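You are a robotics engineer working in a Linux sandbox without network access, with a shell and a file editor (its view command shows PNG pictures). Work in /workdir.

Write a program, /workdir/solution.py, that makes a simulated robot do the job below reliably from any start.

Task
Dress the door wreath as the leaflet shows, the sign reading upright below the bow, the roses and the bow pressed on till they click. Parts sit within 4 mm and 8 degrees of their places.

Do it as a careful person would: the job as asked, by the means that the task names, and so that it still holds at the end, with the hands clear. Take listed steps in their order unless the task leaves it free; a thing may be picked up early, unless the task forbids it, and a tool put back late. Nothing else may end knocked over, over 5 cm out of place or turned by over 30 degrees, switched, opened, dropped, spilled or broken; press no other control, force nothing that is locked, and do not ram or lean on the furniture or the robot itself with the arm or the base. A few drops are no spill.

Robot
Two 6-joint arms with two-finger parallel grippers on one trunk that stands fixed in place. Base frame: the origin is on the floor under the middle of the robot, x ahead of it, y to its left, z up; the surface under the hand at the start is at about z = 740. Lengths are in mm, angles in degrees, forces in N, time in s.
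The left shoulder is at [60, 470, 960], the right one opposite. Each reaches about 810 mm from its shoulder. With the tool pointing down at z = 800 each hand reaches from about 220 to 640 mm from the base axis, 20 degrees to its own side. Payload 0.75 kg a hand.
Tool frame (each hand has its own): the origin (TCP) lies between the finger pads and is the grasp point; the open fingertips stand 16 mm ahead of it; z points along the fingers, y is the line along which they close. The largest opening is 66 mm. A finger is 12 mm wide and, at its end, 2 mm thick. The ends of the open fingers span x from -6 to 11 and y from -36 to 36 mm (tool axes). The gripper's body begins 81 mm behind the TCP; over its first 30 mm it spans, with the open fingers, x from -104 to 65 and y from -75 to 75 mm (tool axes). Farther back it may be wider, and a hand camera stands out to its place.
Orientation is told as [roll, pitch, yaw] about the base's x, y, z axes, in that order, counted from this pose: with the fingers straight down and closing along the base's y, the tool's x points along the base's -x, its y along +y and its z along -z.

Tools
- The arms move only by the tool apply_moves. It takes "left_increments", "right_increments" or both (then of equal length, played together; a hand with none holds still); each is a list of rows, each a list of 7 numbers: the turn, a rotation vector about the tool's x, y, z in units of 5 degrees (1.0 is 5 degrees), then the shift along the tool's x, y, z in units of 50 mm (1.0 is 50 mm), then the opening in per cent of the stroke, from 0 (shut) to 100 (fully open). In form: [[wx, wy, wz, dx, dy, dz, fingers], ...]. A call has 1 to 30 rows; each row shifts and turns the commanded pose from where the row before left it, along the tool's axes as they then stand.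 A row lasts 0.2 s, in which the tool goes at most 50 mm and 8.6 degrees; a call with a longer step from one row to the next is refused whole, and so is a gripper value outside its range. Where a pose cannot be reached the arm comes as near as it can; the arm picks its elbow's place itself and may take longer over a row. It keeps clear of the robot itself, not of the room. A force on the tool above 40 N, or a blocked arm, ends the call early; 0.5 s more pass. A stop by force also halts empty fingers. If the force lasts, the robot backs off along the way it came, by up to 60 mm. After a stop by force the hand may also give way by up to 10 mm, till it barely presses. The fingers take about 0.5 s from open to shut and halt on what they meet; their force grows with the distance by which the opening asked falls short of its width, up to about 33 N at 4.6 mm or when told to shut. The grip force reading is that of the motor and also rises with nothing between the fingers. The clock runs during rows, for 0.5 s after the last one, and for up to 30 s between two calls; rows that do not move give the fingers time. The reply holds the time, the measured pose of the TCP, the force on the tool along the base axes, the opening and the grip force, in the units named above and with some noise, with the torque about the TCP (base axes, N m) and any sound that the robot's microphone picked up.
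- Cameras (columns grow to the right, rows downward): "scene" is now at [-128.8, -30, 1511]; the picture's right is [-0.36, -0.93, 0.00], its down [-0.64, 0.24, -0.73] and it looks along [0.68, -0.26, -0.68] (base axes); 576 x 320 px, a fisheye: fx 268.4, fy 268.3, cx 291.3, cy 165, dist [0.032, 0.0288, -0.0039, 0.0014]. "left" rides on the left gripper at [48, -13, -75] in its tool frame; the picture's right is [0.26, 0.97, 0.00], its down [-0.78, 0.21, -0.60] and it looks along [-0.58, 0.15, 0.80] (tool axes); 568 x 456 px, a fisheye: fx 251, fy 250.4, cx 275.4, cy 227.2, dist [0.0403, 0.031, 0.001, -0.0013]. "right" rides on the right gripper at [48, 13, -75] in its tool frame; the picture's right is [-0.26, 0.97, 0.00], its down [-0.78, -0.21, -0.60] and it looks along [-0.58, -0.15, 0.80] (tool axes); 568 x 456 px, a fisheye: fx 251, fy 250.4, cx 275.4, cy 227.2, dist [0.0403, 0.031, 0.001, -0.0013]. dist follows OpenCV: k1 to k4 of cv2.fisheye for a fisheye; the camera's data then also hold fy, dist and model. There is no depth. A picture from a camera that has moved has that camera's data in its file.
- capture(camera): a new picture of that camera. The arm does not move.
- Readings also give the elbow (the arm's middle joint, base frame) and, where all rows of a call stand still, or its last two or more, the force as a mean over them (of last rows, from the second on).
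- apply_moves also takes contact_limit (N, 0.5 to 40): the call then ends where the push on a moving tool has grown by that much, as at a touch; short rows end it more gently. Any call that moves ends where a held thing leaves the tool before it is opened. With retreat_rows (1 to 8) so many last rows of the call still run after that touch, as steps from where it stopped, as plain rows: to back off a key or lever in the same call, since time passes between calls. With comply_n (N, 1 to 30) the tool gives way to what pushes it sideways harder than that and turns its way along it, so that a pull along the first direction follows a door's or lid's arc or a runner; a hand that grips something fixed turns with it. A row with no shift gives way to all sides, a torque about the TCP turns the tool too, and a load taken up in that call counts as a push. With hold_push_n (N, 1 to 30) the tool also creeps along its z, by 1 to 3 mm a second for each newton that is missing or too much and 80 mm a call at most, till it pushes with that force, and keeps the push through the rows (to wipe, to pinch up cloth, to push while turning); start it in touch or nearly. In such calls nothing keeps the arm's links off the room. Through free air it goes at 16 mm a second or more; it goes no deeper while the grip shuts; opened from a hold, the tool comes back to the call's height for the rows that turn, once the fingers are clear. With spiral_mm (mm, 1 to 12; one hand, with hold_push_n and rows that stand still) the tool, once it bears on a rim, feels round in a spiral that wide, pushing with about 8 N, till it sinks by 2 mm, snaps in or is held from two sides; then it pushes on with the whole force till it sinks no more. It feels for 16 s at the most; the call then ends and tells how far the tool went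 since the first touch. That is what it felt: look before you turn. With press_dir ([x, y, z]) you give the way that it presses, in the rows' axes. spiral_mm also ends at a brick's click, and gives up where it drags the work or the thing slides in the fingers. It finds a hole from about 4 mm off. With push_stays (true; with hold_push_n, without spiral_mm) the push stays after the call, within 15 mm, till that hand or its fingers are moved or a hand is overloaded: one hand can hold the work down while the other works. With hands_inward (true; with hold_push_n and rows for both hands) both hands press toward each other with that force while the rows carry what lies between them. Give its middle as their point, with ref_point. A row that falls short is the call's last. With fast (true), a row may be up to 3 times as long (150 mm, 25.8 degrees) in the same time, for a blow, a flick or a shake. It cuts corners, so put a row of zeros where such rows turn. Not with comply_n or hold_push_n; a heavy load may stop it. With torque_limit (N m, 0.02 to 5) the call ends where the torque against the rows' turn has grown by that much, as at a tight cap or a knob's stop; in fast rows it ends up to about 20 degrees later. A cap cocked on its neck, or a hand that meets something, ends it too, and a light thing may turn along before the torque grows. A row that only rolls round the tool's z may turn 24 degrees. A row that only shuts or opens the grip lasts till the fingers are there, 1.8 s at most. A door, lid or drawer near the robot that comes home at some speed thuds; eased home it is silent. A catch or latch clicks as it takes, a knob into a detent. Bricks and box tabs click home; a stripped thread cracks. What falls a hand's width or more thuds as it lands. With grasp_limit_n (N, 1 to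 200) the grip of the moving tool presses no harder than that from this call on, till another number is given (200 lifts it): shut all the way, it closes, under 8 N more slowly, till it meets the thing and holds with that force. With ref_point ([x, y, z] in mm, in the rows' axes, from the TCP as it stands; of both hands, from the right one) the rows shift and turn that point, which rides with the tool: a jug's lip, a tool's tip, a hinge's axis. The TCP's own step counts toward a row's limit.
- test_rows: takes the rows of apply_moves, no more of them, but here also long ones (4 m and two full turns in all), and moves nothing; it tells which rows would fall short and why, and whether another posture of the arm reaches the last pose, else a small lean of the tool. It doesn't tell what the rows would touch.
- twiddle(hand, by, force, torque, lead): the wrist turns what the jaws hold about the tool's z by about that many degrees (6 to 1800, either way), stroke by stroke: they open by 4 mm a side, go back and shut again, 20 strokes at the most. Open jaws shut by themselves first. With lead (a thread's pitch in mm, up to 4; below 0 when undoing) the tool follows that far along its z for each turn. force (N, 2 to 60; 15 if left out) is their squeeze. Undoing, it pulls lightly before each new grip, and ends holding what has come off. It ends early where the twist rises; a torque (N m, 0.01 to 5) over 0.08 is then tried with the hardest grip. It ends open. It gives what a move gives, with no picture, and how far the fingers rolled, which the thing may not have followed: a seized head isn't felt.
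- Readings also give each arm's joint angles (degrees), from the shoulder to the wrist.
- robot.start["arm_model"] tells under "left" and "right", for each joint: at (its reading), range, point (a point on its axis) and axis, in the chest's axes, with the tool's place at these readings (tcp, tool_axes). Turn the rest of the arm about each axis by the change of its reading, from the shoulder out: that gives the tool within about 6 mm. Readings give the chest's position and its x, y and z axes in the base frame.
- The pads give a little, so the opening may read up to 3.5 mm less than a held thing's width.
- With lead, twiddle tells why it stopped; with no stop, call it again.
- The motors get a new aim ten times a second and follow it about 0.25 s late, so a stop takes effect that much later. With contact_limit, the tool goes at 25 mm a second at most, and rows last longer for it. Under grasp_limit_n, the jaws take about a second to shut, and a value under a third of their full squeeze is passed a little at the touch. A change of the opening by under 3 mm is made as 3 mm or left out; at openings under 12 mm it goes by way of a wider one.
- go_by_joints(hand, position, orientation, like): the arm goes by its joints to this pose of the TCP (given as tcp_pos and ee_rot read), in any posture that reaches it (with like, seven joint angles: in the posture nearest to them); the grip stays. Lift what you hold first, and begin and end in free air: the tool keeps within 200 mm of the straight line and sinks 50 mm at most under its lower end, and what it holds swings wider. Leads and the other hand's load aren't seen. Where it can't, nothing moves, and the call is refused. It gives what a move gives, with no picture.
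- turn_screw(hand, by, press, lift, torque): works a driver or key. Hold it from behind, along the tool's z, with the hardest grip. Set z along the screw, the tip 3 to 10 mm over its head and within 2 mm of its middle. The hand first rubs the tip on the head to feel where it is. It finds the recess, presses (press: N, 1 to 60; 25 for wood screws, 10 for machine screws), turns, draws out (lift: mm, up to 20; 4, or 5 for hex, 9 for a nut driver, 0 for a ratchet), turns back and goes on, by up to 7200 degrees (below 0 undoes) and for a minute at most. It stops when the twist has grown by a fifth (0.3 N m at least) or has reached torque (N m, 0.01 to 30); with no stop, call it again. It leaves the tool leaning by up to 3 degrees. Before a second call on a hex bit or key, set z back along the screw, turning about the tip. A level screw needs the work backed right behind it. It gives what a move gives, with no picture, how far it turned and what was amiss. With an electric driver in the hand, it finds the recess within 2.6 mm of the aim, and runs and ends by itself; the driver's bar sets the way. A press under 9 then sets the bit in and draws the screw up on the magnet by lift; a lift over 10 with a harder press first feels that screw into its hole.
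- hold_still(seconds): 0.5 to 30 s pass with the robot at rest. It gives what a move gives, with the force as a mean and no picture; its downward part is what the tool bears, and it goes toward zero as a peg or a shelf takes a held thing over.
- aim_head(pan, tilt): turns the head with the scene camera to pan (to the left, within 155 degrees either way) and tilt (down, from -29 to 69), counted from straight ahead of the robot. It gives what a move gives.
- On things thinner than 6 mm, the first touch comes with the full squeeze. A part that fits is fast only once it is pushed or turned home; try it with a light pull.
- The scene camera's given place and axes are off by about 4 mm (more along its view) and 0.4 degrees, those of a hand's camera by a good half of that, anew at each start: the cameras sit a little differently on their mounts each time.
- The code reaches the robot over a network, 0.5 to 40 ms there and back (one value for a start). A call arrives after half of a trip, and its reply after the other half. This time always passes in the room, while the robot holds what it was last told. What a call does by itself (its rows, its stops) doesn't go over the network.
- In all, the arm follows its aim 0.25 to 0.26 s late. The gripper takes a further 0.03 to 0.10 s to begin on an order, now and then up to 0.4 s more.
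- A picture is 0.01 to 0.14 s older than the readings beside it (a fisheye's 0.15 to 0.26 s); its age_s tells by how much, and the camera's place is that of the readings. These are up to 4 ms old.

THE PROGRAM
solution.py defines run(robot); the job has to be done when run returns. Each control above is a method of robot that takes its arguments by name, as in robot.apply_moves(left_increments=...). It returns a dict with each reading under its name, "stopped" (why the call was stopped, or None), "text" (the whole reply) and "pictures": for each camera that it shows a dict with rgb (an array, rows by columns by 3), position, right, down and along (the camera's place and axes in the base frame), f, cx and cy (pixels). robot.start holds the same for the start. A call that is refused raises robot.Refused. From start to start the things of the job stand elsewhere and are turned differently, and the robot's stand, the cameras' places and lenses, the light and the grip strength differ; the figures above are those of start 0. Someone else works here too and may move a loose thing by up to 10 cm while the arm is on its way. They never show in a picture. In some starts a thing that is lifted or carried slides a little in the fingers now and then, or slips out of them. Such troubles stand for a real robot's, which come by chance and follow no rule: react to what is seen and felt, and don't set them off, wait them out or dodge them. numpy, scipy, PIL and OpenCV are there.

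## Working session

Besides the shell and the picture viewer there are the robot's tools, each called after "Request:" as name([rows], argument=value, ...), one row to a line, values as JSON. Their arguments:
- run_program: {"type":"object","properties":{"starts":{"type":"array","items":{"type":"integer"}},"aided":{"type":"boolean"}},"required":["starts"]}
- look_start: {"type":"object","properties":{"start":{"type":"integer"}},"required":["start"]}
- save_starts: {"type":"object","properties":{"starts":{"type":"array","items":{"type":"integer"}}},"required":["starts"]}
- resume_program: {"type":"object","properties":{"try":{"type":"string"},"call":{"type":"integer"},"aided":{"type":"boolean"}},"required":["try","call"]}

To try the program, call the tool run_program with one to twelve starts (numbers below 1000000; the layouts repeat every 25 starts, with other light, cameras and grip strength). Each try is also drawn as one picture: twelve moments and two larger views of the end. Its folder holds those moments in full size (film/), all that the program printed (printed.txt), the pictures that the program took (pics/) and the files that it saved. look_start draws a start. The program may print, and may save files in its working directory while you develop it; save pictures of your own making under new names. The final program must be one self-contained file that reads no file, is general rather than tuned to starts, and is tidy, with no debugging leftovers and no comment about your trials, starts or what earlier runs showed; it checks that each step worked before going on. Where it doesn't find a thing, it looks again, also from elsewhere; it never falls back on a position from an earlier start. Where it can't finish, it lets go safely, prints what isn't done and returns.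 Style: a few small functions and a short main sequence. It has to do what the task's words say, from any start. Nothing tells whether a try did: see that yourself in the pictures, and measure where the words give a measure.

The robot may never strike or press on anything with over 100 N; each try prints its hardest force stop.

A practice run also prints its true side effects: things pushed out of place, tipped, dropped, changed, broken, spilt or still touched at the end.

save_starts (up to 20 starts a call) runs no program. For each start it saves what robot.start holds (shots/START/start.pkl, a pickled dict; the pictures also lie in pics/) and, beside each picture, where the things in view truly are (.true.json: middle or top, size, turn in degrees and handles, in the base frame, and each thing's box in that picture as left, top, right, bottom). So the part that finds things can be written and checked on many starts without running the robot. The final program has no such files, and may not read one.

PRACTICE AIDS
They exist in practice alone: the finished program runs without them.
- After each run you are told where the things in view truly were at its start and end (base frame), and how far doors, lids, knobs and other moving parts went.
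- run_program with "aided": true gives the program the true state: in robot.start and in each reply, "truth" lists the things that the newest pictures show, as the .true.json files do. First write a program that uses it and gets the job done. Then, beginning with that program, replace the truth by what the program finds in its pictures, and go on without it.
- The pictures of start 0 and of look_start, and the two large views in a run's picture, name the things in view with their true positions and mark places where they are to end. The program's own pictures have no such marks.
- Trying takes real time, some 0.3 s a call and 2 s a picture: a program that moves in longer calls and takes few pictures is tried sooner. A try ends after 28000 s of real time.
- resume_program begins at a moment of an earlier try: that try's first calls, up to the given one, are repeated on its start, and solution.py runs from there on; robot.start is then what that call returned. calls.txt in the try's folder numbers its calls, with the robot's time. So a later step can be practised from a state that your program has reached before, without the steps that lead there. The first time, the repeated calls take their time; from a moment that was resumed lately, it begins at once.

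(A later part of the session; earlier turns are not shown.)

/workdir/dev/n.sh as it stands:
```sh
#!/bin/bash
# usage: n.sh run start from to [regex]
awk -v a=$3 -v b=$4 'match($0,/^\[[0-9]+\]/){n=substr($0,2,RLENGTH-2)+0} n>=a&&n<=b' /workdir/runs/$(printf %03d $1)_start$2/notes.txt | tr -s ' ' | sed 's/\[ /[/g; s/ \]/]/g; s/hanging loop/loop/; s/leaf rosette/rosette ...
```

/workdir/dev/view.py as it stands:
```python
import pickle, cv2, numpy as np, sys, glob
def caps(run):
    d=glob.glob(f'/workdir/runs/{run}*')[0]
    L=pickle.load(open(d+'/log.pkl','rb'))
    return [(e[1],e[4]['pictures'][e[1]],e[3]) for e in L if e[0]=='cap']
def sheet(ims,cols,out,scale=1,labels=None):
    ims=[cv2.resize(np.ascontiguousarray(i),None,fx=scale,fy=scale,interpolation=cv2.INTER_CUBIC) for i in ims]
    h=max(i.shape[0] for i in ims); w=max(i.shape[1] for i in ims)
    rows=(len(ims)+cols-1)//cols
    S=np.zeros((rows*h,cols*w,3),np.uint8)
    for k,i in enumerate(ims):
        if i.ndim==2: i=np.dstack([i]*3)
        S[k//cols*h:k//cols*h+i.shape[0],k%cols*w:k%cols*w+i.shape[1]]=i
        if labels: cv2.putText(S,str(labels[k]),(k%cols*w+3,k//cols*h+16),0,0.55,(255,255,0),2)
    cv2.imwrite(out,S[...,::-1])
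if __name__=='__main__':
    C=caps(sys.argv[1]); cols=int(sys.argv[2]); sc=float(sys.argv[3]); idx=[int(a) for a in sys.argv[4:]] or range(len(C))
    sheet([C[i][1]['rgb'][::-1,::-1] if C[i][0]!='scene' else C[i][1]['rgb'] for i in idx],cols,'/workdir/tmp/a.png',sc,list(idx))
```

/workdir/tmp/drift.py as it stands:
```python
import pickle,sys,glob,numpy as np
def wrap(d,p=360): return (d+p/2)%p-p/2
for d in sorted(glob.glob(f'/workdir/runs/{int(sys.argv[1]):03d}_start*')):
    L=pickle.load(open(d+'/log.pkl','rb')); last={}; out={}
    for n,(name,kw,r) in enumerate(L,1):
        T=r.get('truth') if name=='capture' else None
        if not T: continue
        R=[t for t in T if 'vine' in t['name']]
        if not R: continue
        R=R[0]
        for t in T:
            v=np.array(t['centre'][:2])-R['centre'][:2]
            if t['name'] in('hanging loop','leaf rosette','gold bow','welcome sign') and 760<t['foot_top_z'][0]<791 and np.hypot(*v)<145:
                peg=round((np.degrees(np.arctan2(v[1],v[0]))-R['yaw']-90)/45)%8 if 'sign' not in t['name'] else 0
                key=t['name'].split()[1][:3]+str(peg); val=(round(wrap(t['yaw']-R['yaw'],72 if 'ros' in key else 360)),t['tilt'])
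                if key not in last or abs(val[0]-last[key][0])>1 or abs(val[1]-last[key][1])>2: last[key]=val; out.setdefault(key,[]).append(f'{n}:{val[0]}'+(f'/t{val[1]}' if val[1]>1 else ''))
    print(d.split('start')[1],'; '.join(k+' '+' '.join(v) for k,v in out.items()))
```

Request:
run_program(starts=[4,6,7,8,9,10,11,13,14,15,16,17], aided=true)

```text
start 4: the program ran to its end; ended at 4158 s after 2953 calls; force stops 0; side effects: none; picture: runs/027_start4/film.png
truly, at the start (base frame, mm): vine ring middle [533.0, -64.0, 772.0], turned -91.0 degrees; leaf rosette middle [677.0, 284.0, 754.0], turned 16.0 degrees; leaf rosette middle [675.0, 131.0, 754.0], turned -63.0 degrees; leaf rosette middle [550.0, 268.0, 754.0], turned -41.0 degrees; leaf rosette middle [549.0, 149.0, 754.0], turned -16.0 degrees; welcome sign middle [426.0, 202.0, 761.0], turned -91.0 degrees; hanging loop middle [652.0, -266.0, 754.0], turned -91.0 degrees; red rose head middle [419.0, -252.0, 771.0], turned -145.0 degrees; red rose head middle [503.0, -523.0, 762.0], turned -49.0 degrees; red rose head middle [372.0, -431.0, 771.0], turned 92.0 degrees; red rose head middle [563.0, -363.0, 771.0], turned -5.0 degrees; white rose head middle [384.0, -365.0, 769.0], turned -3.0 degrees; white rose head middle [563.0, -274.0, 769.0], turned 49.0 degrees; white rose head middle [452.0, -423.0, 769.0], turned -166.0 degrees; gold bow middle [704.0, -458.0, 763.0], turned 64.0 degrees; wreath board middle [538.0, -65.0, 749.0], turned -91.0 degrees
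truly, at the end (base frame, mm): vine ring middle [465.0, -60.0, 772.0], turned -91.0 degrees; leaf rosette middle [400.0, 11.0, 780.0], turned -20.0 degrees; leaf rosette middle [538.0, 5.0, 780.0], turned -93.0 degrees; leaf rosette middle [521.0, 293.0, 754.0], turned -42.0 degrees; leaf rosette middle [393.0, -133.0, 780.0], turned -91.0 degrees; welcome sign middle [465.0, -59.0, 777.0], turned -91.0 degrees; hanging loop middle [598.0, -61.0, 779.0], turned -89.0 degrees; red rose head middle [538.0, 9.0, 808.0], turned -50.0 degrees; red rose head middle [393.0, -129.0, 808.0], turned 4.0 degrees; red rose head middle [534.0, -132.0, 808.0], turned -116.0 degrees; red rose head middle [396.0, 13.0, 808.0], turned 3.0 degrees; white rose head middle [365.0, -57.0, 807.0], turned 54.0 degrees; white rose head middle [468.0, 40.0, 807.0], turned 22.0 degrees; white rose head middle [463.0, -160.0, 807.0], turned -161.0 degrees; gold bow middle [553.0, -62.0, 800.0], turned -89.0 degrees; folded pink t-shirt middle [545.0, 475.0, 771.0], turned -89.0 degrees
390 the leaf rosette is no longer where it was
596 the leaf rosette did not get to its peg
801 the leaf rosette did not get to its peg
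1012 the leaf rosette did not get to its peg
1225 the leaf rosette did not get to its peg
1429 the leaf rosette did not get to its peg
1524 the left arm stopped short: stopped in row 6 (left hand): the held thing left the tool; the commanded pose is now the measured one
1735 the leaf rosette did not get to its peg
not done: leaf rosette (7,)
done

start 6: the program ran to its end; ended at 2249 s after 1650 calls; force stops 0; side effects: none; picture: runs/027_start6/film.png
truly, at the start (base frame, mm): vine ring middle [440.0, 80.0, 772.0], turned -90.0 degrees; leaf rosette middle [565.0, 411.0, 754.0], turned -90.0 degrees; leaf rosette middle [591.0, 298.0, 754.0], turned 119.0 degrees; leaf rosette middle [453.0, 412.0, 754.0], turned -40.0 degrees; leaf rosette middle [454.0, 294.0, 754.0], turned -15.0 degrees; welcome sign middle [330.0, 345.0, 761.0], turned -90.0 degrees; hanging loop middle [562.0, -120.0, 754.0], turned -90.0 degrees; red rose head middle [619.0, -24.0, 771.0], turned 59.0 degrees; red rose head middle [400.0, -195.0, 771.0], turned -90.0 degrees; red rose head middle [301.0, -263.0, 771.0], turned 124.0 degrees; red rose head middle [541.0, -340.0, 759.0], turned -6.0 degrees; white rose head middle [286.0, -398.0, 760.0], turned 97.0 degrees; white rose head middle [463.0, -117.0, 769.0], turned 155.0 degrees; white rose head middle [395.0, -366.0, 760.0], turned -16.0 degrees; gold bow middle [667.0, -282.0, 754.0], turned -167.0 degrees; wreath board middle [445.0, 80.0, 749.0], turned -90.0 degrees
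truly, at the end (base frame, mm): vine ring middle [384.0, 23.0, 772.0], turned -93.0 degrees; leaf rosette middle [455.0, 89.0, 780.0], turned -164.0 degrees; leaf rosette middle [450.0, -48.0, 780.0], turned 125.0 degrees; leaf rosette middle [317.0, 92.0, 780.0], turned -92.0 degrees; leaf rosette middle [315.0, -46.0, 780.0], turned -16.0 degrees; welcome sign middle [385.0, 23.0, 777.0], turned -93.0 degrees; hanging loop middle [517.0, 19.0, 779.0], turned -89.0 degrees; red rose head middle [458.0, 90.0, 808.0], turned 59.0 degrees; red rose head middle [317.0, 96.0, 808.0], turned 9.0 degrees; red rose head middle [452.0, -51.0, 808.0], turned -120.0 degrees; red rose head middle [311.0, -45.0, 808.0], turned 89.0 degrees; white rose head middle [380.0, -77.0, 807.0], turned 81.0 degrees; white rose head middle [389.0, 123.0, 807.0], turned 113.0 degrees; white rose head middle [284.0, 27.0, 807.0], turned 136.0 degrees; gold bow middle [472.0, 19.0, 800.0], turned -95.0 degrees; folded pink t-shirt middle [445.0, 625.0, 771.0], turned -89.0 degrees
504 the leaf rosette is no longer where it was
609 the left arm stopped short: out of reach
done

start 7: the program ran to its end; ended at 2346 s after 1708 calls; force stops 0; side effects: none; picture: runs/027_start7/film.png
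truly, at the start (base frame, mm): vine ring middle [490.0, 30.0, 772.0], turned -90.0 degrees; leaf rosette middle [640.0, 388.0, 754.0], turned 120.0 degrees; leaf rosette middle [638.0, 245.0, 754.0], turned 99.0 degrees; leaf rosette middle [503.0, 362.0, 754.0], turned -40.0 degrees; leaf rosette middle [504.0, 244.0, 754.0], turned -15.0 degrees; welcome sign middle [380.0, 295.0, 761.0], turned -90.0 degrees; hanging loop middle [612.0, -170.0, 754.0], turned -90.0 degrees; red rose head middle [343.0, -170.0, 771.0], turned 90.0 degrees; red rose head middle [402.0, -406.0, 762.0], turned 89.0 degrees; red rose head middle [331.0, -318.0, 771.0], turned 75.0 degrees; red rose head middle [455.0, -228.0, 771.0], turned -13.0 degrees; white rose head middle [548.0, -330.0, 769.0], turned -108.0 degrees; white rose head middle [503.0, -138.0, 769.0], turned 54.0 degrees; white rose head middle [447.0, -330.0, 769.0], turned -90.0 degrees; gold bow middle [654.0, -273.0, 763.0], turned -58.0 degrees; wreath board middle [495.0, 30.0, 749.0], turned -90.0 degrees
truly, at the end (base frame, mm): vine ring middle [430.0, -32.0, 772.0], turned -81.0 degrees; leaf rosette middle [491.0, 53.0, 780.0], turned 63.0 degrees; leaf rosette middle [513.0, -87.0, 780.0], turned 63.0 degrees; leaf rosette middle [350.0, 23.0, 780.0], turned -83.0 degrees; leaf rosette middle [375.0, -113.0, 780.0], turned -9.0 degrees; welcome sign middle [430.0, -32.0, 777.0], turned -81.0 degrees; hanging loop middle [561.0, -11.0, 779.0], turned -80.0 degrees; red rose head middle [489.0, 49.0, 808.0], turned 170.0 degrees; red rose head middle [371.0, -113.0, 808.0], turned 124.0 degrees; red rose head middle [511.0, -91.0, 808.0], turned -1.0 degrees; red rose head middle [349.0, 27.0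, 808.0], turned -45.0 degrees; white rose head middle [446.0, -131.0, 807.0], turned -104.0 degrees; white rose head middle [414.0, 67.0, 807.0], turned 14.0 degrees; white rose head middle [331.0, -48.0, 807.0], turned -19.0 degrees; gold bow middle [516.0, -17.0, 800.0], turned -85.0 degrees; folded pink t-shirt middle [495.0, 575.0, 771.0], turned -89.0 degrees
1471 the fingers did not close on the hanging loop as they should
done

start 8: the program ran to its end; ended at 4283 s after 3117 calls; force stops 0; side effects: none; picture: runs/027_start8/film.png
truly, at the start (base frame, mm): vine ring middle [490.0, 38.0, 772.0], turned -87.0 degrees; leaf rosette middle [651.0, 393.0, 754.0], turned -180.0 degrees; leaf rosette middle [646.0, 262.0, 754.0], turned -2.0 degrees; leaf rosette middle [477.0, 391.0, 754.0], turned 81.0 degrees; leaf rosette middle [535.0, 283.0, 754.0], turned -178.0 degrees; welcome sign middle [368.0, 298.0, 761.0], turned -87.0 degrees; hanging loop middle [611.0, -139.0, 754.0], turned 125.0 degrees; red rose head middle [341.0, -150.0, 771.0], turned 173.0 degrees; red rose head middle [432.0, -421.0, 762.0], turned 161.0 degrees; red rose head middle [338.0, -474.0, 762.0], turned -106.0 degrees; red rose head middle [552.0, -273.0, 771.0], turned -88.0 degrees; white rose head middle [342.0, -256.0, 769.0], turned 67.0 degrees; white rose head middle [502.0, -168.0, 769.0], turned -21.0 degrees; white rose head middle [412.0, -242.0, 769.0], turned 92.0 degrees; gold bow middle [656.0, -304.0, 763.0], turned 74.0 degrees; wreath board middle [495.0, 38.0, 749.0], turned -87.0 degrees
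truly, at the end (base frame, mm): vine ring middle [429.0, -19.0, 772.0], turned -82.0 degrees; leaf rosette middle [485.0, 60.0, 780.0], turned -150.0 degrees; leaf rosette middle [513.0, -79.0, 780.0], turned -7.0 degrees; leaf rosette middle [351.0, 45.0, 780.0], turned 62.0 degrees; leaf rosette middle [367.0, -96.0, 780.0], turned 134.0 degrees; welcome sign middle [429.0, -19.0, 777.0], turned -82.0 degrees; hanging loop middle [534.0, -20.0, 779.0], turned -102.0 degrees; red rose head middle [488.0, 62.0, 808.0], turned -26.0 degrees; red rose head middle [509.0, -78.0, 808.0], turned -79.0 degrees; red rose head middle [369.0, -99.0, 808.0], turned -64.0 degrees; red rose head middle [349.0, 41.0, 808.0], turned -92.0 degrees; white rose head middle [330.0, -34.0, 807.0], turned 123.0 degrees; white rose head middle [414.0, 80.0, 807.0], turned 38.0 degrees; white rose head middle [444.0, -118.0, 807.0], turned 82.0 degrees; gold bow middle [515.0, -6.0, 800.0], turned -81.0 degrees; folded pink t-shirt middle [495.0, 576.0, 771.0], turned -89.0 degrees
880 the hanging loop is not seen at its place
1085 no loose hanging loop is in sight
1276 no loose hanging loop is in sight
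1482 no loose hanging loop is in sight
1688 no loose hanging loop is in sight
1877 no loose hanging loop is in sight
2082 no loose hanging loop is in sight
2285 no loose hanging loop is in sight
not done: hanging loop (0,)
done

start 9: the program ran to its end; ended at 2228 s after 1660 calls; force stops 0; side effects: none; picture: runs/027_start9/film.png
truly, at the start (base frame, mm): vine ring middle [490.0, -20.0, 772.0], turned -90.0 degrees; leaf rosette middle [730.0, 349.0, 745.0], turned 101.0 degrees; leaf rosette middle [617.0, 191.0, 754.0], turned -65.0 degrees; leaf rosette middle [485.0, 319.0, 754.0], turned -79.0 degrees; leaf rosette middle [504.0, 194.0, 754.0], turned -15.0 degrees; welcome sign middle [380.0, 245.0, 761.0], turned -90.0 degrees; hanging loop middle [612.0, -220.0, 754.0], turned -90.0 degrees; red rose head middle [365.0, -210.0, 771.0], turned -90.0 degrees; red rose head middle [408.0, -306.0, 771.0], turned -15.0 degrees; red rose head middle [365.0, -380.0, 771.0], turned -90.0 degrees; red rose head middle [531.0, -295.0, 771.0], turned -55.0 degrees; white rose head middle [537.0, -392.0, 769.0], turned -41.0 degrees; white rose head middle [436.0, -224.0, 769.0], turned 175.0 degrees; white rose head middle [438.0, -470.0, 760.0], turned 87.0 degrees; gold bow middle [708.0, -326.0, 754.0], turned -148.0 degrees; wreath board middle [495.0, -20.0, 749.0], turned -90.0 degrees
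truly, at the end (base frame, mm): vine ring middle [429.0, -72.0, 772.0], turned -86.0 degrees; leaf rosette middle [497.0, 8.0, 780.0], turned 58.0 degrees; leaf rosette middle [501.0, -139.0, 780.0], turned -157.0 degrees; leaf rosette middle [355.0, -10.0, 780.0], turned -87.0 degrees; leaf rosette middle [364.0, -151.0, 780.0], turned -84.0 degrees; welcome sign middle [430.0, -71.0, 777.0], turned -86.0 degrees; hanging loop middle [561.0, -63.0, 779.0], turned -86.0 degrees; red rose head middle [495.0, 4.0, 808.0], turned 0.0 degrees; red rose head middle [354.0, -6.0, 808.0], turned 81.0 degrees; red rose head middle [363.0, -147.0, 808.0], turned -59.0 degrees; red rose head middle [505.0, -138.0, 808.0], turned -77.0 degrees; white rose head middle [329.0, -78.0, 807.0], turned 42.0 degrees; white rose head middle [422.0, 28.0, 807.0], turned 119.0 degrees; white rose head middle [436.0, -172.0, 807.0], turned 99.0 degrees; gold bow middle [516.0, -66.0, 800.0], turned -86.0 degrees; folded pink t-shirt middle [495.0, 525.0, 771.0], turned -89.0 degrees
471 the fingers did not close on the leaf rosette as they should
1545 the right arm stopped short: stopped in row 11 (right hand): the held thing left the tool; the commanded pose is now the measured one
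done

start 10: the program ran to its end; ended at 9244 s after 5662 calls; force stops 1, the hardest at 40 N; side effects: wr ring on the floor; wr leaves1 on the floor; wr leaves2 on the floor; wr leaves3 on the floor; wr leaves4 on the floor; wr sign on the floor; picture: runs/027_start10/film.png
truly, at the start (base frame, mm): vine ring middle [490.0, -20.0, 772.0], turned -90.0 degrees; leaf rosette middle [667.0, 330.0, 754.0], turned -45.0 degrees; leaf rosette middle [617.0, 191.0, 754.0], turned -65.0 degrees; leaf rosette middle [525.0, 341.0, 754.0], turned 14.0 degrees; leaf rosette middle [504.0, 194.0, 754.0], turned -15.0 degrees; welcome sign middle [380.0, 245.0, 761.0], turned -90.0 degrees; hanging loop middle [612.0, -220.0, 754.0], turned -90.0 degrees; red rose head middle [325.0, -141.0, 771.0], turned -179.0 degrees; red rose head middle [372.0, -472.0, 762.0], turned -29.0 degrees; red rose head middle [365.0, -380.0, 771.0], turned -90.0 degrees; red rose head middle [539.0, -331.0, 771.0], turned -7.0 degrees; white rose head middle [343.0, -241.0, 769.0], turned -148.0 degrees; white rose head middle [514.0, -204.0, 769.0], turned -173.0 degrees; white rose head middle [472.0, -472.0, 760.0], turned 89.0 degrees; gold bow middle [662.0, -395.0, 763.0], turned -99.0 degrees; wreath board middle [495.0, -20.0, 749.0], turned -90.0 degrees
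truly, at the end (base frame, mm): 
351 the fingers did not close on the leaf rosette as they should
480 the fingers did not close on the leaf rosette as they should
514 the fingers did not close on the leaf rosette as they should
546 the fingers did not close on the leaf rosette as they should
579 the fingers did not close on the leaf rosette as they should
611 the fingers did not close on the leaf rosette as they should
644 the fingers did not close on the leaf rosette as they should
678 the fingers did not close on the leaf rosette as they should
not done: leaf rosette (7,)
819 the left arm stopped short: out of reach
936 the leaf rosette is not seen at its place
1500 the leaf rosette is not seen at its place
1730 the red rose would not go onto its peg
2157 the white rose would not go onto its peg
2276 the white rose would not go onto its peg
2404 the white rose would not go onto its peg
2584 the white rose would not go onto its peg
2705 the white rose would not go onto its peg
2828 the white rose would not go onto its peg
2950 the white rose would not go onto its peg
3074 the white rose would not go onto its peg
not done: white rose (2,)
3189 the white rose would not go onto its peg
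3300 the white rose would not go onto its peg
3422 the white rose would not go onto its peg
3539 the white rose would not go onto its peg
3653 the white rose would not go onto its peg
3761 the white rose would not go onto its peg
3877 the white rose would not go onto its peg
3991 the white rose would not go onto its peg
not done: white rose (4,)
4113 the white rose would not go onto its peg
4221 the white rose would not go onto its peg
4341 the white rose would not go onto its peg
4453 the white rose would not go onto its peg
4578 the white rose would not go onto its peg
4686 the white rose would not go onto its peg
5002 the bow would not go onto its peg
5119 the bow would not go onto its peg
5229 the bow would not go onto its peg
5356 the bow would not go onto its peg
5468 the bow would not go onto its peg
5590 the bow would not go onto its peg
5630 the ring is not in sight
5655 the ring is not in sight
not done: bow (0,)
done

start 11: the program ran to its end; ended at 2284 s after 1685 calls; force stops 0; side effects: none; picture: runs/027_start11/film.png
truly, at the start (base frame, mm): vine ring middle [448.0, -31.0, 772.0], turned -89.0 degrees; leaf rosette middle [630.0, 233.0, 754.0], turned -149.0 degrees; leaf rosette middle [644.0, 74.0, 754.0], turned 40.0 degrees; leaf rosette middle [481.0, 344.0, 754.0], turned 70.0 degrees; leaf rosette middle [504.0, 194.0, 754.0], turned -15.0 degrees; welcome sign middle [380.0, 245.0, 761.0], turned -90.0 degrees; hanging loop middle [612.0, -220.0, 754.0], turned -90.0 degrees; red rose head middle [386.0, -208.0, 771.0], turned -177.0 degrees; red rose head middle [410.0, -471.0, 762.0], turned 15.0 degrees; red rose head middle [295.0, -411.0, 759.0], turned 160.0 degrees; red rose head middle [573.0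, -490.0, 762.0], turned -12.0 degrees; white rose head middle [456.0, -284.0, 769.0], turned -130.0 degrees; white rose head middle [473.0, -209.0, 769.0], turned 93.0 degrees; white rose head middle [471.0, -372.0, 769.0], turned -90.0 degrees; gold bow middle [764.0, -366.0, 754.0], turned 23.0 degrees; wreath board middle [495.0, -20.0, 749.0], turned -90.0 degrees
truly, at the end (base frame, mm): vine ring middle [435.0, -80.0, 772.0], turned -83.0 degrees; leaf rosette middle [510.0, -143.0, 780.0], turned -153.0 degrees; leaf rosette middle [360.0, -20.0, 780.0], turned -13.0 degrees; leaf rosette middle [494.0, 2.0, 780.0], turned 129.0 degrees; leaf rosette middle [378.0, -159.0, 780.0], turned -7.0 degrees; welcome sign middle [435.0, -80.0, 777.0], turned -83.0 degrees; hanging loop middle [566.0, -62.0, 779.0], turned -79.0 degrees; red rose head middle [496.0, -1.0, 808.0], turned -75.0 degrees; red rose head middle [514.0, -142.0, 808.0], turned 149.0 degrees; red rose head middle [356.0, -19.0, 808.0], turned 1.0 degrees; red rose head middle [373.0, -159.0, 808.0], turned 47.0 degrees; white rose head middle [336.0, -92.0, 807.0], turned -49.0 degrees; white rose head middle [423.0, 19.0, 807.0], turned -171.0 degrees; white rose head middle [447.0, -179.0, 807.0], turned -83.0 degrees; gold bow middle [522.0, -69.0, 800.0], turned -86.0 degrees; folded pink t-shirt middle [495.0, 525.0, 771.0], turned -89.0 degrees
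271 the leaf rosette is no longer where it was
1583 the bow lies badly in the fingers
done

start 13: the program ran to its end; ended at 2059 s after 1478 calls; force stops 0; side effects: none; picture: runs/027_start13/film.png
truly, at the start (base frame, mm): vine ring middle [490.0, -20.0, 772.0], turned -90.0 degrees; leaf rosette middle [668.0, 348.0, 754.0], turned 98.0 degrees; leaf rosette middle [642.0, 173.0, 754.0], turned -139.0 degrees; leaf rosette middle [490.0, 345.0, 754.0], turned 176.0 degrees; leaf rosette middle [504.0, 194.0, 754.0], turned -15.0 degrees; welcome sign middle [380.0, 245.0, 761.0], turned -90.0 degrees; hanging loop middle [612.0, -220.0, 754.0], turned -90.0 degrees; red rose head middle [365.0, -210.0, 771.0], turned -90.0 degrees; red rose head middle [424.0, -294.0, 771.0], turned -120.0 degrees; red rose head middle [354.0, -440.0, 759.0], turned -173.0 degrees; red rose head middle [559.0, -517.0, 762.0], turned -171.0 degrees; white rose head middle [516.0, -291.0, 769.0], turned -86.0 degrees; white rose head middle [450.0, -210.0, 769.0], turned -90.0 degrees; white rose head middle [447.0, -380.0, 769.0], turned -90.0 degrees; gold bow middle [633.0, -332.0, 763.0], turned -167.0 degrees; wreath board middle [495.0, -20.0, 749.0], turned -90.0 degrees
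truly, at the end (base frame, mm): vine ring middle [421.0, -13.0, 772.0], turned -90.0 degrees; leaf rosette middle [494.0, 62.0, 780.0], turned 52.0 degrees; leaf rosette middle [488.0, -84.0, 780.0], turned -161.0 degrees; leaf rosette middle [348.0, 61.0, 780.0], turned 128.0 degrees; leaf rosette middle [354.0, -84.0, 780.0], turned -18.0 degrees; welcome sign middle [421.0, -12.0, 777.0], turned -90.0 degrees; hanging loop middle [553.0, -13.0, 779.0], turned -90.0 degrees; red rose head middle [492.0, 58.0, 808.0], turned 26.0 degrees; red rose head middle [350.0, 58.0, 808.0], turned 174.0 degrees; red rose head middle [492.0, -83.0, 808.0], turned -32.0 degrees; red rose head middle [350.0, -83.0, 808.0], turned -123.0 degrees; white rose head middle [321.0, -13.0, 807.0], turned -7.0 degrees; white rose head middle [421.0, 87.0, 807.0], turned -141.0 degrees; white rose head middle [421.0, -113.0, 807.0], turned -91.0 degrees; gold bow middle [508.0, -12.0, 800.0], turned -94.0 degrees; folded pink t-shirt middle [495.0, 525.0, 771.0], turned -89.0 degrees
done

start 14: the program ran to its end; ended at 2679 s after 1933 calls; force stops 1, the hardest at 40 N; side effects: none; picture: runs/027_start14/film.png
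truly, at the start (base frame, mm): vine ring middle [490.0, 30.0, 772.0], turned -90.0 degrees; leaf rosette middle [667.0, 363.0, 754.0], turned -141.0 degrees; leaf rosette middle [644.0, 236.0, 754.0], turned 135.0 degrees; leaf rosette middle [503.0, 362.0, 754.0], turned -40.0 degrees; leaf rosette middle [504.0, 244.0, 754.0], turned -15.0 degrees; welcome sign middle [380.0, 295.0, 761.0], turned -90.0 degrees; hanging loop middle [612.0, -170.0, 754.0], turned -90.0 degrees; red rose head middle [325.0, 25.0, 771.0], turned 0.0 degrees; red rose head middle [450.0, -311.0, 771.0], turned -54.0 degrees; red rose head middle [325.0, -331.0, 771.0], turned 99.0 degrees; red rose head middle [580.0, -445.0, 762.0], turned -128.0 degrees; white rose head middle [365.0, -219.0, 769.0], turned 114.0 degrees; white rose head middle [527.0, -153.0, 769.0], turned -1.0 degrees; white rose head middle [420.0, -422.0, 760.0], turned 9.0 degrees; gold bow middle [666.0, -346.0, 763.0], turned -180.0 degrees; wreath board middle [495.0, 30.0, 749.0], turned -90.0 degrees
truly, at the end (base frame, mm): vine ring middle [433.0, -19.0, 772.0], turned -88.0 degrees; leaf rosette middle [498.0, 53.0, 780.0], turned -163.0 degrees; leaf rosette middle [504.0, -84.0, 780.0], turned 131.0 degrees; leaf rosette middle [361.0, 45.0, 780.0], turned -87.0 degrees; leaf rosette middle [369.0, -93.0, 780.0], turned -17.0 degrees; welcome sign middle [433.0, -19.0, 777.0], turned -88.0 degrees; hanging loop middle [566.0, -14.0, 779.0], turned -87.0 degrees; red rose head middle [501.0, 54.0, 808.0], turned 93.0 degrees; red rose head middle [360.0, 49.0, 808.0], turned -88.0 degrees; red rose head middle [507.0, -87.0, 808.0], turned 14.0 degrees; red rose head middle [365.0, -93.0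, 808.0], turned -76.0 degrees; white rose head middle [333.0, -23.0, 807.0], turned 129.0 degrees; white rose head middle [430.0, 81.0, 807.0], turned -61.0 degrees; white rose head middle [437.0, -119.0, 807.0], turned 16.0 degrees; gold bow middle [521.0, -16.0, 800.0], turned -89.0 degrees; folded pink t-shirt middle [495.0, 575.0, 771.0], turned -89.0 degrees
648 the left arm stopped short: stopped in row 1 (left hand): the force on the tool passed its limit at 40 N (the readings are from after the stop); the commanded pose is now the measured one
689 the left arm stopped short: out of reach
852 the leaf rosette does not lie as it should
done

start 15: the program ran to its end; ended at 3084 s after 2209 calls; force stops 0; side effects: none; picture: runs/027_start15/film.png
truly, at the start (base frame, mm): vine ring middle [490.0, 80.0, 772.0], turned -90.0 degrees; leaf rosette middle [664.0, 445.0, 754.0], turned -23.0 degrees; leaf rosette middle [617.0, 291.0, 754.0], turned -65.0 degrees; leaf rosette middle [522.0, 437.0, 754.0], turned 82.0 degrees; leaf rosette middle [504.0, 294.0, 754.0], turned -15.0 degrees; welcome sign middle [380.0, 345.0, 761.0], turned -90.0 degrees; hanging loop middle [600.0, -115.0, 754.0], turned -118.0 degrees; red rose head middle [346.0, -96.0, 771.0], turned 113.0 degrees; red rose head middle [456.0, -187.0, 771.0], turned 121.0 degrees; red rose head middle [585.0, -381.0, 762.0], turned -70.0 degrees; red rose head middle [351.0, -178.0, 771.0], turned -11.0 degrees; white rose head middle [297.0, -256.0, 758.0], turned -135.0 degrees; white rose head middle [450.0, -110.0, 769.0], turned -90.0 degrees; white rose head middle [399.0, -374.0, 760.0], turned -3.0 degrees; gold bow middle [748.0, -226.0, 754.0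], turned -145.0 degrees; wreath board middle [495.0, 80.0, 749.0], turned -90.0 degrees
truly, at the end (base frame, mm): vine ring middle [420.0, 29.0, 772.0], turned -88.0 degrees; leaf rosette middle [488.0, 98.0, 780.0], turned -88.0 degrees; leaf rosette middle [493.0, -43.0, 780.0], turned -88.0 degrees; leaf rosette middle [349.0, 100.0, 780.0], turned 54.0 degrees; leaf rosette middle [352.0, -48.0, 780.0], turned -90.0 degrees; welcome sign middle [420.0, 29.0, 777.0], turned -88.0 degrees; hanging loop middle [552.0, 37.0, 779.0], turned -82.0 degrees; red rose head middle [488.0, 102.0, 808.0], turned -159.0 degrees; red rose head middle [493.0, -39.0, 808.0], turned 75.0 degrees; red rose head middle [352.0, -45.0, 808.0], turned -24.0 degrees; red rose head middle [346.0, 97.0, 808.0], turned -67.0 degrees; white rose head middle [297.0, -256.0, 758.0], turned -135.0 degrees; white rose head middle [416.0, 129.0, 807.0], turned -133.0 degrees; white rose head middle [320.0, 25.0, 807.0], turned -28.0 degrees; gold bow middle [507.0, 32.0, 800.0], turned -90.0 degrees; folded pink t-shirt middle [495.0, 625.0, 771.0], turned -89.0 degrees
139 the fingers did not close on the peg as they should
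1424 the right arm stopped short: out of reach
1506 the right arm stopped short: out of reach
1606 the right arm stopped short: out of reach
1705 the right arm stopped short: out of reach
1787 the right arm stopped short: out of reach
1886 the right arm stopped short: out of reach
1930 the right arm stopped short: out of reach
2030 the right arm stopped short: out of reach
not done: white rose (6,)
done

start 16: the program ran to its end; ended at 2430 s after 1776 calls; force stops 0; side effects: none; picture: runs/027_start16/film.png
truly, at the start (base frame, mm): vine ring middle [440.0, 130.0, 772.0], turned -90.0 degrees; leaf rosette middle [730.0, 396.0, 745.0], turned 110.0 degrees; leaf rosette middle [596.0, 350.0, 754.0], turned -61.0 degrees; leaf rosette middle [451.0, 477.0, 754.0], turned 63.0 degrees; leaf rosette middle [454.0, 344.0, 754.0], turned -15.0 degrees; welcome sign middle [330.0, 395.0, 761.0], turned -90.0 degrees; hanging loop middle [554.0, -62.0, 754.0], turned 48.0 degrees; red rose head middle [322.0, -39.0, 771.0], turned 107.0 degrees; red rose head middle [400.0, -145.0, 771.0], turned -90.0 degrees; red rose head middle [301.0, -329.0, 762.0], turned 106.0 degrees; red rose head middle [479.0, -342.0, 762.0], turned -3.0 degrees; white rose head middle [315.0, -145.0, 769.0], turned -90.0 degrees; white rose head middle [456.0, -38.0, 769.0], turned 105.0 degrees; white rose head middle [388.0, -221.0, 769.0], turned -85.0 degrees; gold bow middle [592.0, -201.0, 763.0], turned -100.0 degrees; wreath board middle [445.0, 130.0, 749.0], turned -90.0 degrees
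truly, at the end (base frame, mm): vine ring middle [366.0, 89.0, 772.0], turned -99.0 degrees; leaf rosette middle [445.0, 152.0, 780.0], turned 114.0 degrees; leaf rosette middle [425.0, 5.0, 780.0], turned -100.0 degrees; leaf rosette middle [311.0, 168.0, 780.0], turned -24.0 degrees; leaf rosette middle [285.0, 26.0, 780.0], turned -96.0 degrees; welcome sign middle [366.0, 90.0, 777.0], turned -99.0 degrees; hanging loop middle [496.0, 82.0, 779.0], turned -77.0 degrees; red rose head middle [446.0, 148.0, 808.0], turned 168.0 degrees; red rose head middle [307.0, 170.0, 808.0], turned -141.0 degrees; red rose head middle [285.0, 30.0, 808.0], turned -112.0 degrees; red rose head middle [425.0, 9.0, 808.0], turned 101.0 degrees; white rose head middle [267.0, 104.0, 807.0], turned 17.0 degrees; white rose head middle [381.0, 188.0, 807.0], turned -176.0 degrees; white rose head middle [351.0, -10.0, 807.0], turned -69.0 degrees; gold bow middle [452.0, 75.0, 800.0], turned -95.0 degrees; folded pink t-shirt middle [445.0, 675.0, 771.0], turned -89.0 degrees
1544 the right arm stopped short: stopped in row 1 (right hand): the held thing left the tool; the commanded pose is now the measured one
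1670 the bow would not go onto its peg
done

start 17: the program ran to its end; ended at 2323 s after 1671 calls; force stops 0; side effects: none; picture: runs/027_start17/film.png
truly, at the start (base frame, mm): vine ring middle [440.0, 80.0, 772.0], turned -90.0 degrees; leaf rosette middle [695.0, 443.0, 745.0], turned -138.0 degrees; leaf rosette middle [567.0, 291.0, 754.0], turned -65.0 degrees; leaf rosette middle [477.0, 455.0, 754.0], turned 3.0 degrees; leaf rosette middle [416.0, 296.0, 754.0], turned -88.0 degrees; welcome sign middle [330.0, 345.0, 761.0], turned -90.0 degrees; hanging loop middle [612.0, -64.0, 754.0], turned -163.0 degrees; red rose head middle [342.0, -136.0, 771.0], turned 84.0 degrees; red rose head middle [388.0, -278.0, 771.0], turned 3.0 degrees; red rose head middle [285.0, -220.0, 771.0], turned 23.0 degrees; red rose head middle [492.0, -348.0, 762.0], turned 147.0 degrees; white rose head middle [555.0, -235.0, 769.0], turned 56.0 degrees; white rose head middle [435.0, -97.0, 769.0], turned -25.0 degrees; white rose head middle [400.0, -369.0, 760.0], turned -85.0 degrees; gold bow middle [697.0, -237.0, 754.0], turned -67.0 degrees; wreath board middle [445.0, 80.0, 749.0], turned -90.0 degrees
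truly, at the end (base frame, mm): vine ring middle [381.0, 31.0, 772.0], turned -96.0 degrees; leaf rosette middle [458.0, 91.0, 780.0], turned -92.0 degrees; leaf rosette middle [440.0, -46.0, 780.0], turned 177.0 degrees; leaf rosette middle [322.0, 107.0, 780.0], turned -25.0 degrees; leaf rosette middle [299.0, -32.0, 780.0], turned -173.0 degrees; welcome sign middle [382.0, 32.0, 777.0], turned -96.0 degrees; hanging loop middle [512.0, 14.0, 779.0], turned -104.0 degrees; red rose head middle [458.0, 95.0, 808.0], turned 162.0 degrees; red rose head middle [444.0, -46.0, 808.0], turned 95.0 degrees; red rose head middle [318.0, 109.0, 808.0], turned -74.0 degrees; red rose head middle [304.0, -32.0, 808.0], turned 147.0 degrees; white rose head middle [281.0, 41.0, 807.0], turned 110.0 degrees; white rose head middle [391.0, 131.0, 807.0], turned -97.0 degrees; white rose head middle [371.0, -68.0, 807.0], turned -95.0 degrees; gold bow middle [468.0, 23.0, 800.0], turned -96.0 degrees; folded pink t-shirt middle [445.0, 625.0, 771.0], turned -89.0 degrees
1563 the bow would not go onto its peg
done
```

```bash
cd /workdir; ls runs/027_start10 | head -20; W=190 dev/n.sh 27 10 215 520 "inspect|plan|last look|grab|TROUBLE|check|note|goal|>>|hover|ring "
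```

```text
cal.pkl
calls.txt
draw
film
film.png
log.pkl
notes.txt
pics
printed.txt
solution.py
[219] inspect rosette 0.56 [496.6 195.4 749.3] 1 3 parterr [-3.4 0.3 0.3] T 0 yaw 0 #10
[219] plan rosette 1 left 2.3
[226] last look rosette 0.58 [-1 -0.2 0.8] parterr [-4.4 0.1 1] T 0 yaw 0 #11
[232] grab rosette 14.1 [-0.2 0.4 -0.1] [38.4 39.5 90.1 -24.6 38.5 68.9]
[235] goal 0 1.2
[239] ring 0.55 [416 -7 775.1] -0.8 [0.3 0.7 -0.3] ringerr [-2 0] 0.2 #14
[243] ring 0.59 [415.7 -6.9 775.3] -0.8 [-0.3 0.1 0.2] ringerr [-2.3 0.1] 0.2 #16
[247] hover [-0 0.2 25.5] [64 49 61 -5 49 2] TRUE [-0.3 -1.3 22] tilt 4 yaw 4
[271] ring 0.45 [415.7 -7 775.1] -0.3 [0 -0.1 -0.2] ringerr [-2.3 -0] 0.7 #17
[271] check rosette 0.5 [-0.4 0.5 -0.8] 0.6 3.5 ringerr [-2.3 -0] 0.7 parterr [-2.5 -0.1 -0.8] T 0 yaw 0 #20
[278] ring 0.41 [416 -7.3 775.3] -0.0 [0.3 -0.2 0.2] ringerr [-2 -0.3] 1.0 #21
[284] grab rosette 14.8 [-0.7 -0.4 0.7] [53.2 38.1 84 1.9 57.1 1.2]
[305] ring 0.54 [416.4 -7.5 775.4] -0.3 [0.4 -0.3 0.1] ringerr [-2.6 0.5] -0.3 #22
[305] check rosette 0.48 [-0.1 -0.1 -0.1] 0.1 0.0 ringerr [-2.6 0.5] -0.3 parterr [-2 -0.1 -0.1] T 0 yaw 1 #25
[325] ring 0.66 [416.3 -7.6 775.1] -0.1 [-0.1 -0.1 -0.2] ringerr [-2.7 0.4] -0.1 #26
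[325] note left [('lea', 663, 333, 0.74), ('lea', 612, 195, 0.71), ('lea', 519, 342, 0.64), ('sig', 375, 243, 0.84), ('han', 330, 360, 0.45)]
[339] inspect rosette 0.55 [611.2 195.6 749.6] 0 25 parterr [-4 0.8 0.6] T 0 yaw 0 #29
[339] plan rosette 1 left 4.3
[346] last look rosette 0.54 [-0.6 -0.1 0.3] parterr [-4.6 0.8 0.9] T 0 yaw 0 #30
[351] grab rosette 0.0 [0.2 -1.5 2] [39 55.7 66.7 -55.5 47.7 96.9]
[351] TROUBLE the fingers did not close on the rosette as they should
[376] ring 0.67 [416.2 -7.5 775.5] -0.1 [-0.1 0.1 0.3] ringerr [-2.8 0.5] -0.1 #31
[376] note left [('lea', 663, 333, 0.75), ('lea', 627, 201, 0.72), ('lea', 519, 339, 0.67), ('sig', 375, 243, 0.77)]
[390] inspect rosette 0.54 [516.8 340.2 749.8] 1 32 parterr [-4.1 0.2 0.8] T 0 yaw 0 #34
[390] plan rosette 1 left 3.4
[397] last look rosette 0.55 [-0.7 -0.2 0.4] parterr [-4.9 0 1.2] T 0 yaw 0 #35
[402] grab rosette 14.4 [-0.6 0.5 -0.7] [32.2 41.2 95.6 -51.4 52.9 121.3]
[405] goal 0 2.0
[409] ring 0.64 [416.7 -7.2 775.3] -0.3 [0.5 0.4 -0.2] ringerr [-2.3 0.8] -0.3 #38
[412] ring 0.62 [416.7 -7.4 774.6] -0.2 [0 -0.2 -0.7] ringerr [-2.3 0.6] -0.2 #40
[415] hover [0.3 -0.3 24.8] [53 55 55 -6 28 7] TRUE [0.3 -1.1 25] tilt 0 yaw 0
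[435] ring 0.42 [415 -7 775.2] -0.1 [-1.7 0.4 0.6] ringerr [-3 -1] -0.1 #41
[435] check rosette 0.52 [-0.3 0.5 -0.2] 0.5 -9.1 ringerr [-3 -1] -0.1 parterr [-2.4 -0.5 -0.2] T 0 yaw 0 #44
[441] ring 0.35 [412.7 -4.4 774.8] -1.7 [-2.3 2.6 -0.4] ringerr [-5.3 1.6] -1.7 #45
[449] grab rosette 14.1 [0.9 -0.3 0.6] [42.4 42.7 77.4 1.1 39 -1]
[470] ring 0.36 [414.1 -3.8 775.1] 0.6 [1.4 0.7 0.3] ringerr [-2.9 0.2] 0.6 #46
[470] check rosette 0.52 [0.5 0.3 -0.3] 0.3 -14.0 ringerr [-2.9 0.2] 0.6 parterr [-3.1 0.4 -0.3] T 0 yaw 1 #49
[476] ring 0.46 [413.9 -3.8 775.2] -44.6 [-0.1 -0 0.2] ringerr [-3.1 0.2] 0.4 #50
[480] grab rosette 6.3 [0.5 -0.1 0.1] [51.7 36.2 90.1 -22.9 44 72.3]
[480] TROUBLE the fingers did not close on the rosette as they should
[501] ring 0.48 [414.2 -4.8 775.3] 0.5 [0.2 -1.1 0.1] ringerr [-2.8 0.2] 0.5 #51
[501] check rosette 0.52 [0.7 -0.2 -0.4] 0.5 -13.6 ringerr [-2.8 0.2] 0.5 parterr [-1.7 -0.2 -0.2] T 0 yaw 0 #54
[507] ring 0.45 [413.7 -4.6 775.2] -44.6 [-0.4 0.2 -0.1] ringerr [-3.3 0.4] 0.4 #55
[514] grab rosette 6.3 [-0.8 0.2 -1] [51.7 36.2 90.5 -22.7 43.7 71.7]
[514] TROUBLE the fingers did not close on the rosette as they should
```

```bash
cd /workdir; python3 dev/tries.py 27 zzz; cat dev/show.py; python3 tmp/drift.py 27 | cut -c1-330
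```

```text
lea 111111211111111141111111111111111211111111111111111
sig 511111111113
han 111111111111151
red 1011111111111111111111111111111111121111111111111
whi 0000000000000000000000111131111121111111111111211111111
bow 0000001111010111111
import sys,cv2,glob,numpy as np
sys.path.insert(0,'/workdir/dev')
from view import sheet
ims=[]; d=None
for a in sys.argv[1:]:
    if '_' in a: r,s=a.split('_'); d=glob.glob(f'/workdir/runs/{int(r):03d}_start{s}')[0]; continue
    lo,*hi=a.split('-')
    for i in range(int(lo),int((hi or [lo])[0])+1):
        im=cv2.imread(f'{d}/draw/{i}.jpg')
        if im is not None: ims.append(im[...,::-1])
sheet(ims,min(6,len(ims)),'/workdir/tmp/a.png')
10 ros5 261:4 295:-1 756:1 1459:3 1718:5 1964:0 2163:4 2391:6 2590:8 3040:10 3427:8 4087:7/t4 4091:7 4118:7/t4 4186:7 4226:7/t6 4312:6/t3 4331:5 4850:3 5125:-6/t4 5219:-10/t4 5316:-25/t5 5326:-34/t2; ros7 427:-9 460:-14 1459:-16; ros2 756:28 1184:30 1964:30/t3 2047:30 2131:-36 2163:-32 2248:-34 2282:-31 2391:-33 2410:-29 2590:-2
11 ros5 225:1 1065:3; ros7 350:0 1461:2; ros3 426:-1 1329:-3; ros1 509:-4 541:-8 572:-4 603:-2 964:-4 1329:-6 1461:-4; sig0 690:0; loo0 773:-1/t8 1329:-3/t9 1416:-6/t9 1461:2/t8 1673:4/t3; bow0 1673:-3
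13 ros5 252:1 1142:-1 1163:1; ros7 331:0; ros3 407:3 1039:1; ros1 486:-2 1242:-4 1361:-2; sig0 571:0; loo0 660:0/t9 943:-3/t10 1039:-7/t10 1383:-2/t9 1466:0/t2; bow0 1466:-4
14 ros5 265:-1 1068:-3 1258:0 1355:-2; ros7 394:-10 425:-4 457:1 1669:3; ros3 539:6 570:0 739:2; ros1 659:-4 700:-6 739:4 778:-11 817:-9 863:10 903:-2 1669:-4; sig0 987:0; loo0 1068:-2/t9 1258:-6/t9 1669:-8/t9 1799:-3/t9 1831:0/t9 1921:1/t2; bow0 1921:-1
15 ros5 218:0 814:-2; ros7 360:-1; ros3 437:-15 468:-3; ros1 551:0 941:-2 1165:0 1356:-2 2201:0; sig0 641:0; loo0 751:-2/t9 839:-6/t9 1038:-8/t10 2073:1/t9 2201:6/t2; bow0 2201:-2
16 ros5 244:2 1311:4; ros7 325:-2 1223:-4 1615:1 1657:-1; ros3 407:0 1311:2; ros1 490:1 1223:-1 1553:-5 1678:-3; sig0 571:1 1132:-1 1615:1; loo0 701:3/t8 807:5/t9 1003:7/t9 1455:4/t9 1636:8/t9 1678:23/t9 1764:22/t2; bow0 1615:-19/t35 1640:-3/t21 1662:-1/t22 1764:4
17 ros5 258:1 1043:-1 1550:-3 1659:-5; ros7 345:1 775:7 925:5 956:3 1043:11 1390:13 1550:-14; ros3 424:-3 775:-1 1143:-3 1659:-1; ros1 508:1 1308:-1 1550:2 1659:4; sig0 592:0; loo0 677:-2/t9 775:-5/t9 881:-7/t9 1440:0/t9 1531:-3/t8 1550:0/t8 1569:-7/t9 1659:-8/t2; bow0 1509:-4/t19 1519:-4/t27 1534:-8/t30 1553:-3/t27 1659:0
4 ros5 234:0; ros3 1814:-1; ros1 1918:-4 2740:-2; sig0 2036:0; loo0 2117:0/t9 2211:3/t9 2396:5/t9 2494:7/t9 2786:1/t9 2941:2/t2; bow0 2941:2
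6 ros5 258:6 291:4; ros7 376:-3 1109:0 1403:2; ros3 454:0 1131:2; ros1 578:-4 620:-13 652:1 1010:-1 1131:2 1317:0; sig0 739:-1; loo0 830:-1/t9 1010:-4/t9 1131:-7/t9 1548:1/t9 1638:4/t2; bow0 1638:-2
7 ros5 222:5 256:2 1159:0; ros7 340:1 965:-1; ros3 416:6 480:10 525:0 1436:-2; ros1 603:1 965:-2 1574:0; sig0 696:1 1159:-1; loo0 781:-1/t9 1062:-5/t9 1159:-7/t9 1512:8/t8 1544:0/t8 1696:1/t2; bow0 1696:-4
8 ros5 231:0 828:-2 2331:0; ros7 314:7 354:-5 386:1 857:-1/t8 2331:1 2412:-1 2869:2; ros3 467:1 824:3/t27 828:1 2506:3 2869:1 2979:-1; ros1 547:3; sig0 635:0; loo0 774:-15/t21 857:-27/t5 2331:-23 2704:-23/t5 2949:-21/t6; bow0 3107:1
9 ros5 227:5 257:0 974:2; ros7 343:0 1414:2; ros3 418:-1 873:1 1460:-1; ros1 547:0 1255:-2 1414:0; sig0 667:1; loo0 745:-7/t8 779:0/t9 1074:-2/t8 1414:-6/t9 1460:-2/t8 1489:0/t8 1648:0/t2; bow0 1648:0
```

```bash
cd /workdir; W=170 dev/n.sh 27 4 250 600 "inspect|plan|last look|grab|TROUBLE|check|goal|>>|hover|reach|take" | head -50
```

```text
[253] grab peg 4.0 [0.2 0.4 0.2] [46.9 47.1 67.9 -2.4 46.4 4.4]
[300] inspect rosette 0.52 [671.9 131.9 750] 1 27 parterr [-1.2 -2.8 1] T 0 yaw 0 #24
[300] plan rosette 1 None inf
[300] plan rosette 19 left 22.3
[300] plan rosette 37 left 22.3
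[306] last look rosette 0.56 [-0.8 0.8 -0] parterr [-2 -2 1] T 0 yaw 0 #25
[309] grab rosette 13.9 [1.2 0.5 0.1] [27.5 60.8 56.3 9.9 20.1 -14.6]
[312] goal 7 19.8
[340] inspect rosette 0.57 [528.9 126.8 749.1] 0 -12 parterr [-1 -2.3 0.1] T 0 yaw 0 #30
[340] plan rosette 1 None inf
[340] plan rosette 19 left 20.6
[340] plan rosette 37 left 19.8
[347] last look rosette 0.6 [-0.4 0.4 1.1] parterr [-1.4 -1.9 1.3] T 0 yaw 0 #31
[353] grab rosette 13.9 [1.6 -0.8 0.1] [35.8 47.4 74.1 -0.4 39.4 -1.3]
[356] goal 28 18.8
[383] inspect rosette 0.57 [530.8 142.7 749.5] 0 -12 parterr [-1.1 -2.4 0.5] T 0 yaw 0 #36
[383] plan rosette 1 None inf
[383] plan rosette 19 left 21.3
[383] plan rosette 37 left 19.7
[390] last look rosette 0.07 [0.2 -0.4 -0] parterr [-57.9 61.2 0.5] T 0 yaw 0 #37
[390] TROUBLE the rosette is no longer where it was
[397] reach rosette (7,) left [1.0410630219375927, inf]
[429] inspect rosette 0.57 [546 268.3 749.7] 0 49 parterr [-0.9 -2.4 0.7] T 0 yaw 0 #41
[429] plan rosette 1 None inf
[429] plan rosette 19 left 19.4
[429] plan rosette 37 left 19.3
[436] last look rosette 0.58 [-0.5 0.3 0.9] parterr [-1.4 -2.2 1.7] T 0 yaw 0 #42
[440] grab rosette 13.9 [-0.3 0.7 0.3] [22.2 42.9 81.3 -0.7 46.9 -0.9]
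[443] goal 28 18.5
[470] inspect rosette 0.56 [518.7 295 750.2] 0 49 parterr [-0.1 -1.8 1.2] T 0 yaw 0 #47
[470] plan rosette 1 None inf
[470] plan rosette 19 left 19.3
[470] plan rosette 37 left 19.2
[477] last look rosette 0.57 [-0.2 0.3 0.6] parterr [-0.4 -1.5 1.9] T 0 yaw 0 #48
[481] grab rosette 13.9 [0.2 -0.7 -1.1] [20.6 40.3 86.2 -0.2 49.7 -3.5]
[484] goal 28 18.6
[511] inspect rosette 0.56 [519.1 294.3 750] 0 49 parterr [-0.8 -2.5 1] T 0 yaw 0 #53
[511] plan rosette 1 None inf
[511] plan rosette 19 left 19.4
[511] plan rosette 37 left 19.2
[518] last look rosette 0.57 [-0.4 0.3 0.7] parterr [-1.2 -2.1 1.7] T 0 yaw 0 #54
[524] grab rosette 13.9 [0.3 -0.1 0.1] [20.6 40.2 86.3 -0.2 49.7 -3.3]
[527] goal 28 18.5
[554] inspect rosette 0.56 [517.9 294.5 750] 1 49 parterr [-1 -2.3 1] T 0 yaw 0 #59
[554] plan rosette 1 None inf
[554] plan rosette 19 left 19.4
[554] plan rosette 37 left 19.2
[561] last look rosette 0.58 [-0.6 0.2 0.8] parterr [-1.6 -2.1 1.8] T 0 yaw 0 #60
[566] grab rosette 13.9 [0.9 0.1 -0.9] [20.8 40.3 86.1 -0.9 50 -3.1]
[569] goal 28 18.5
```

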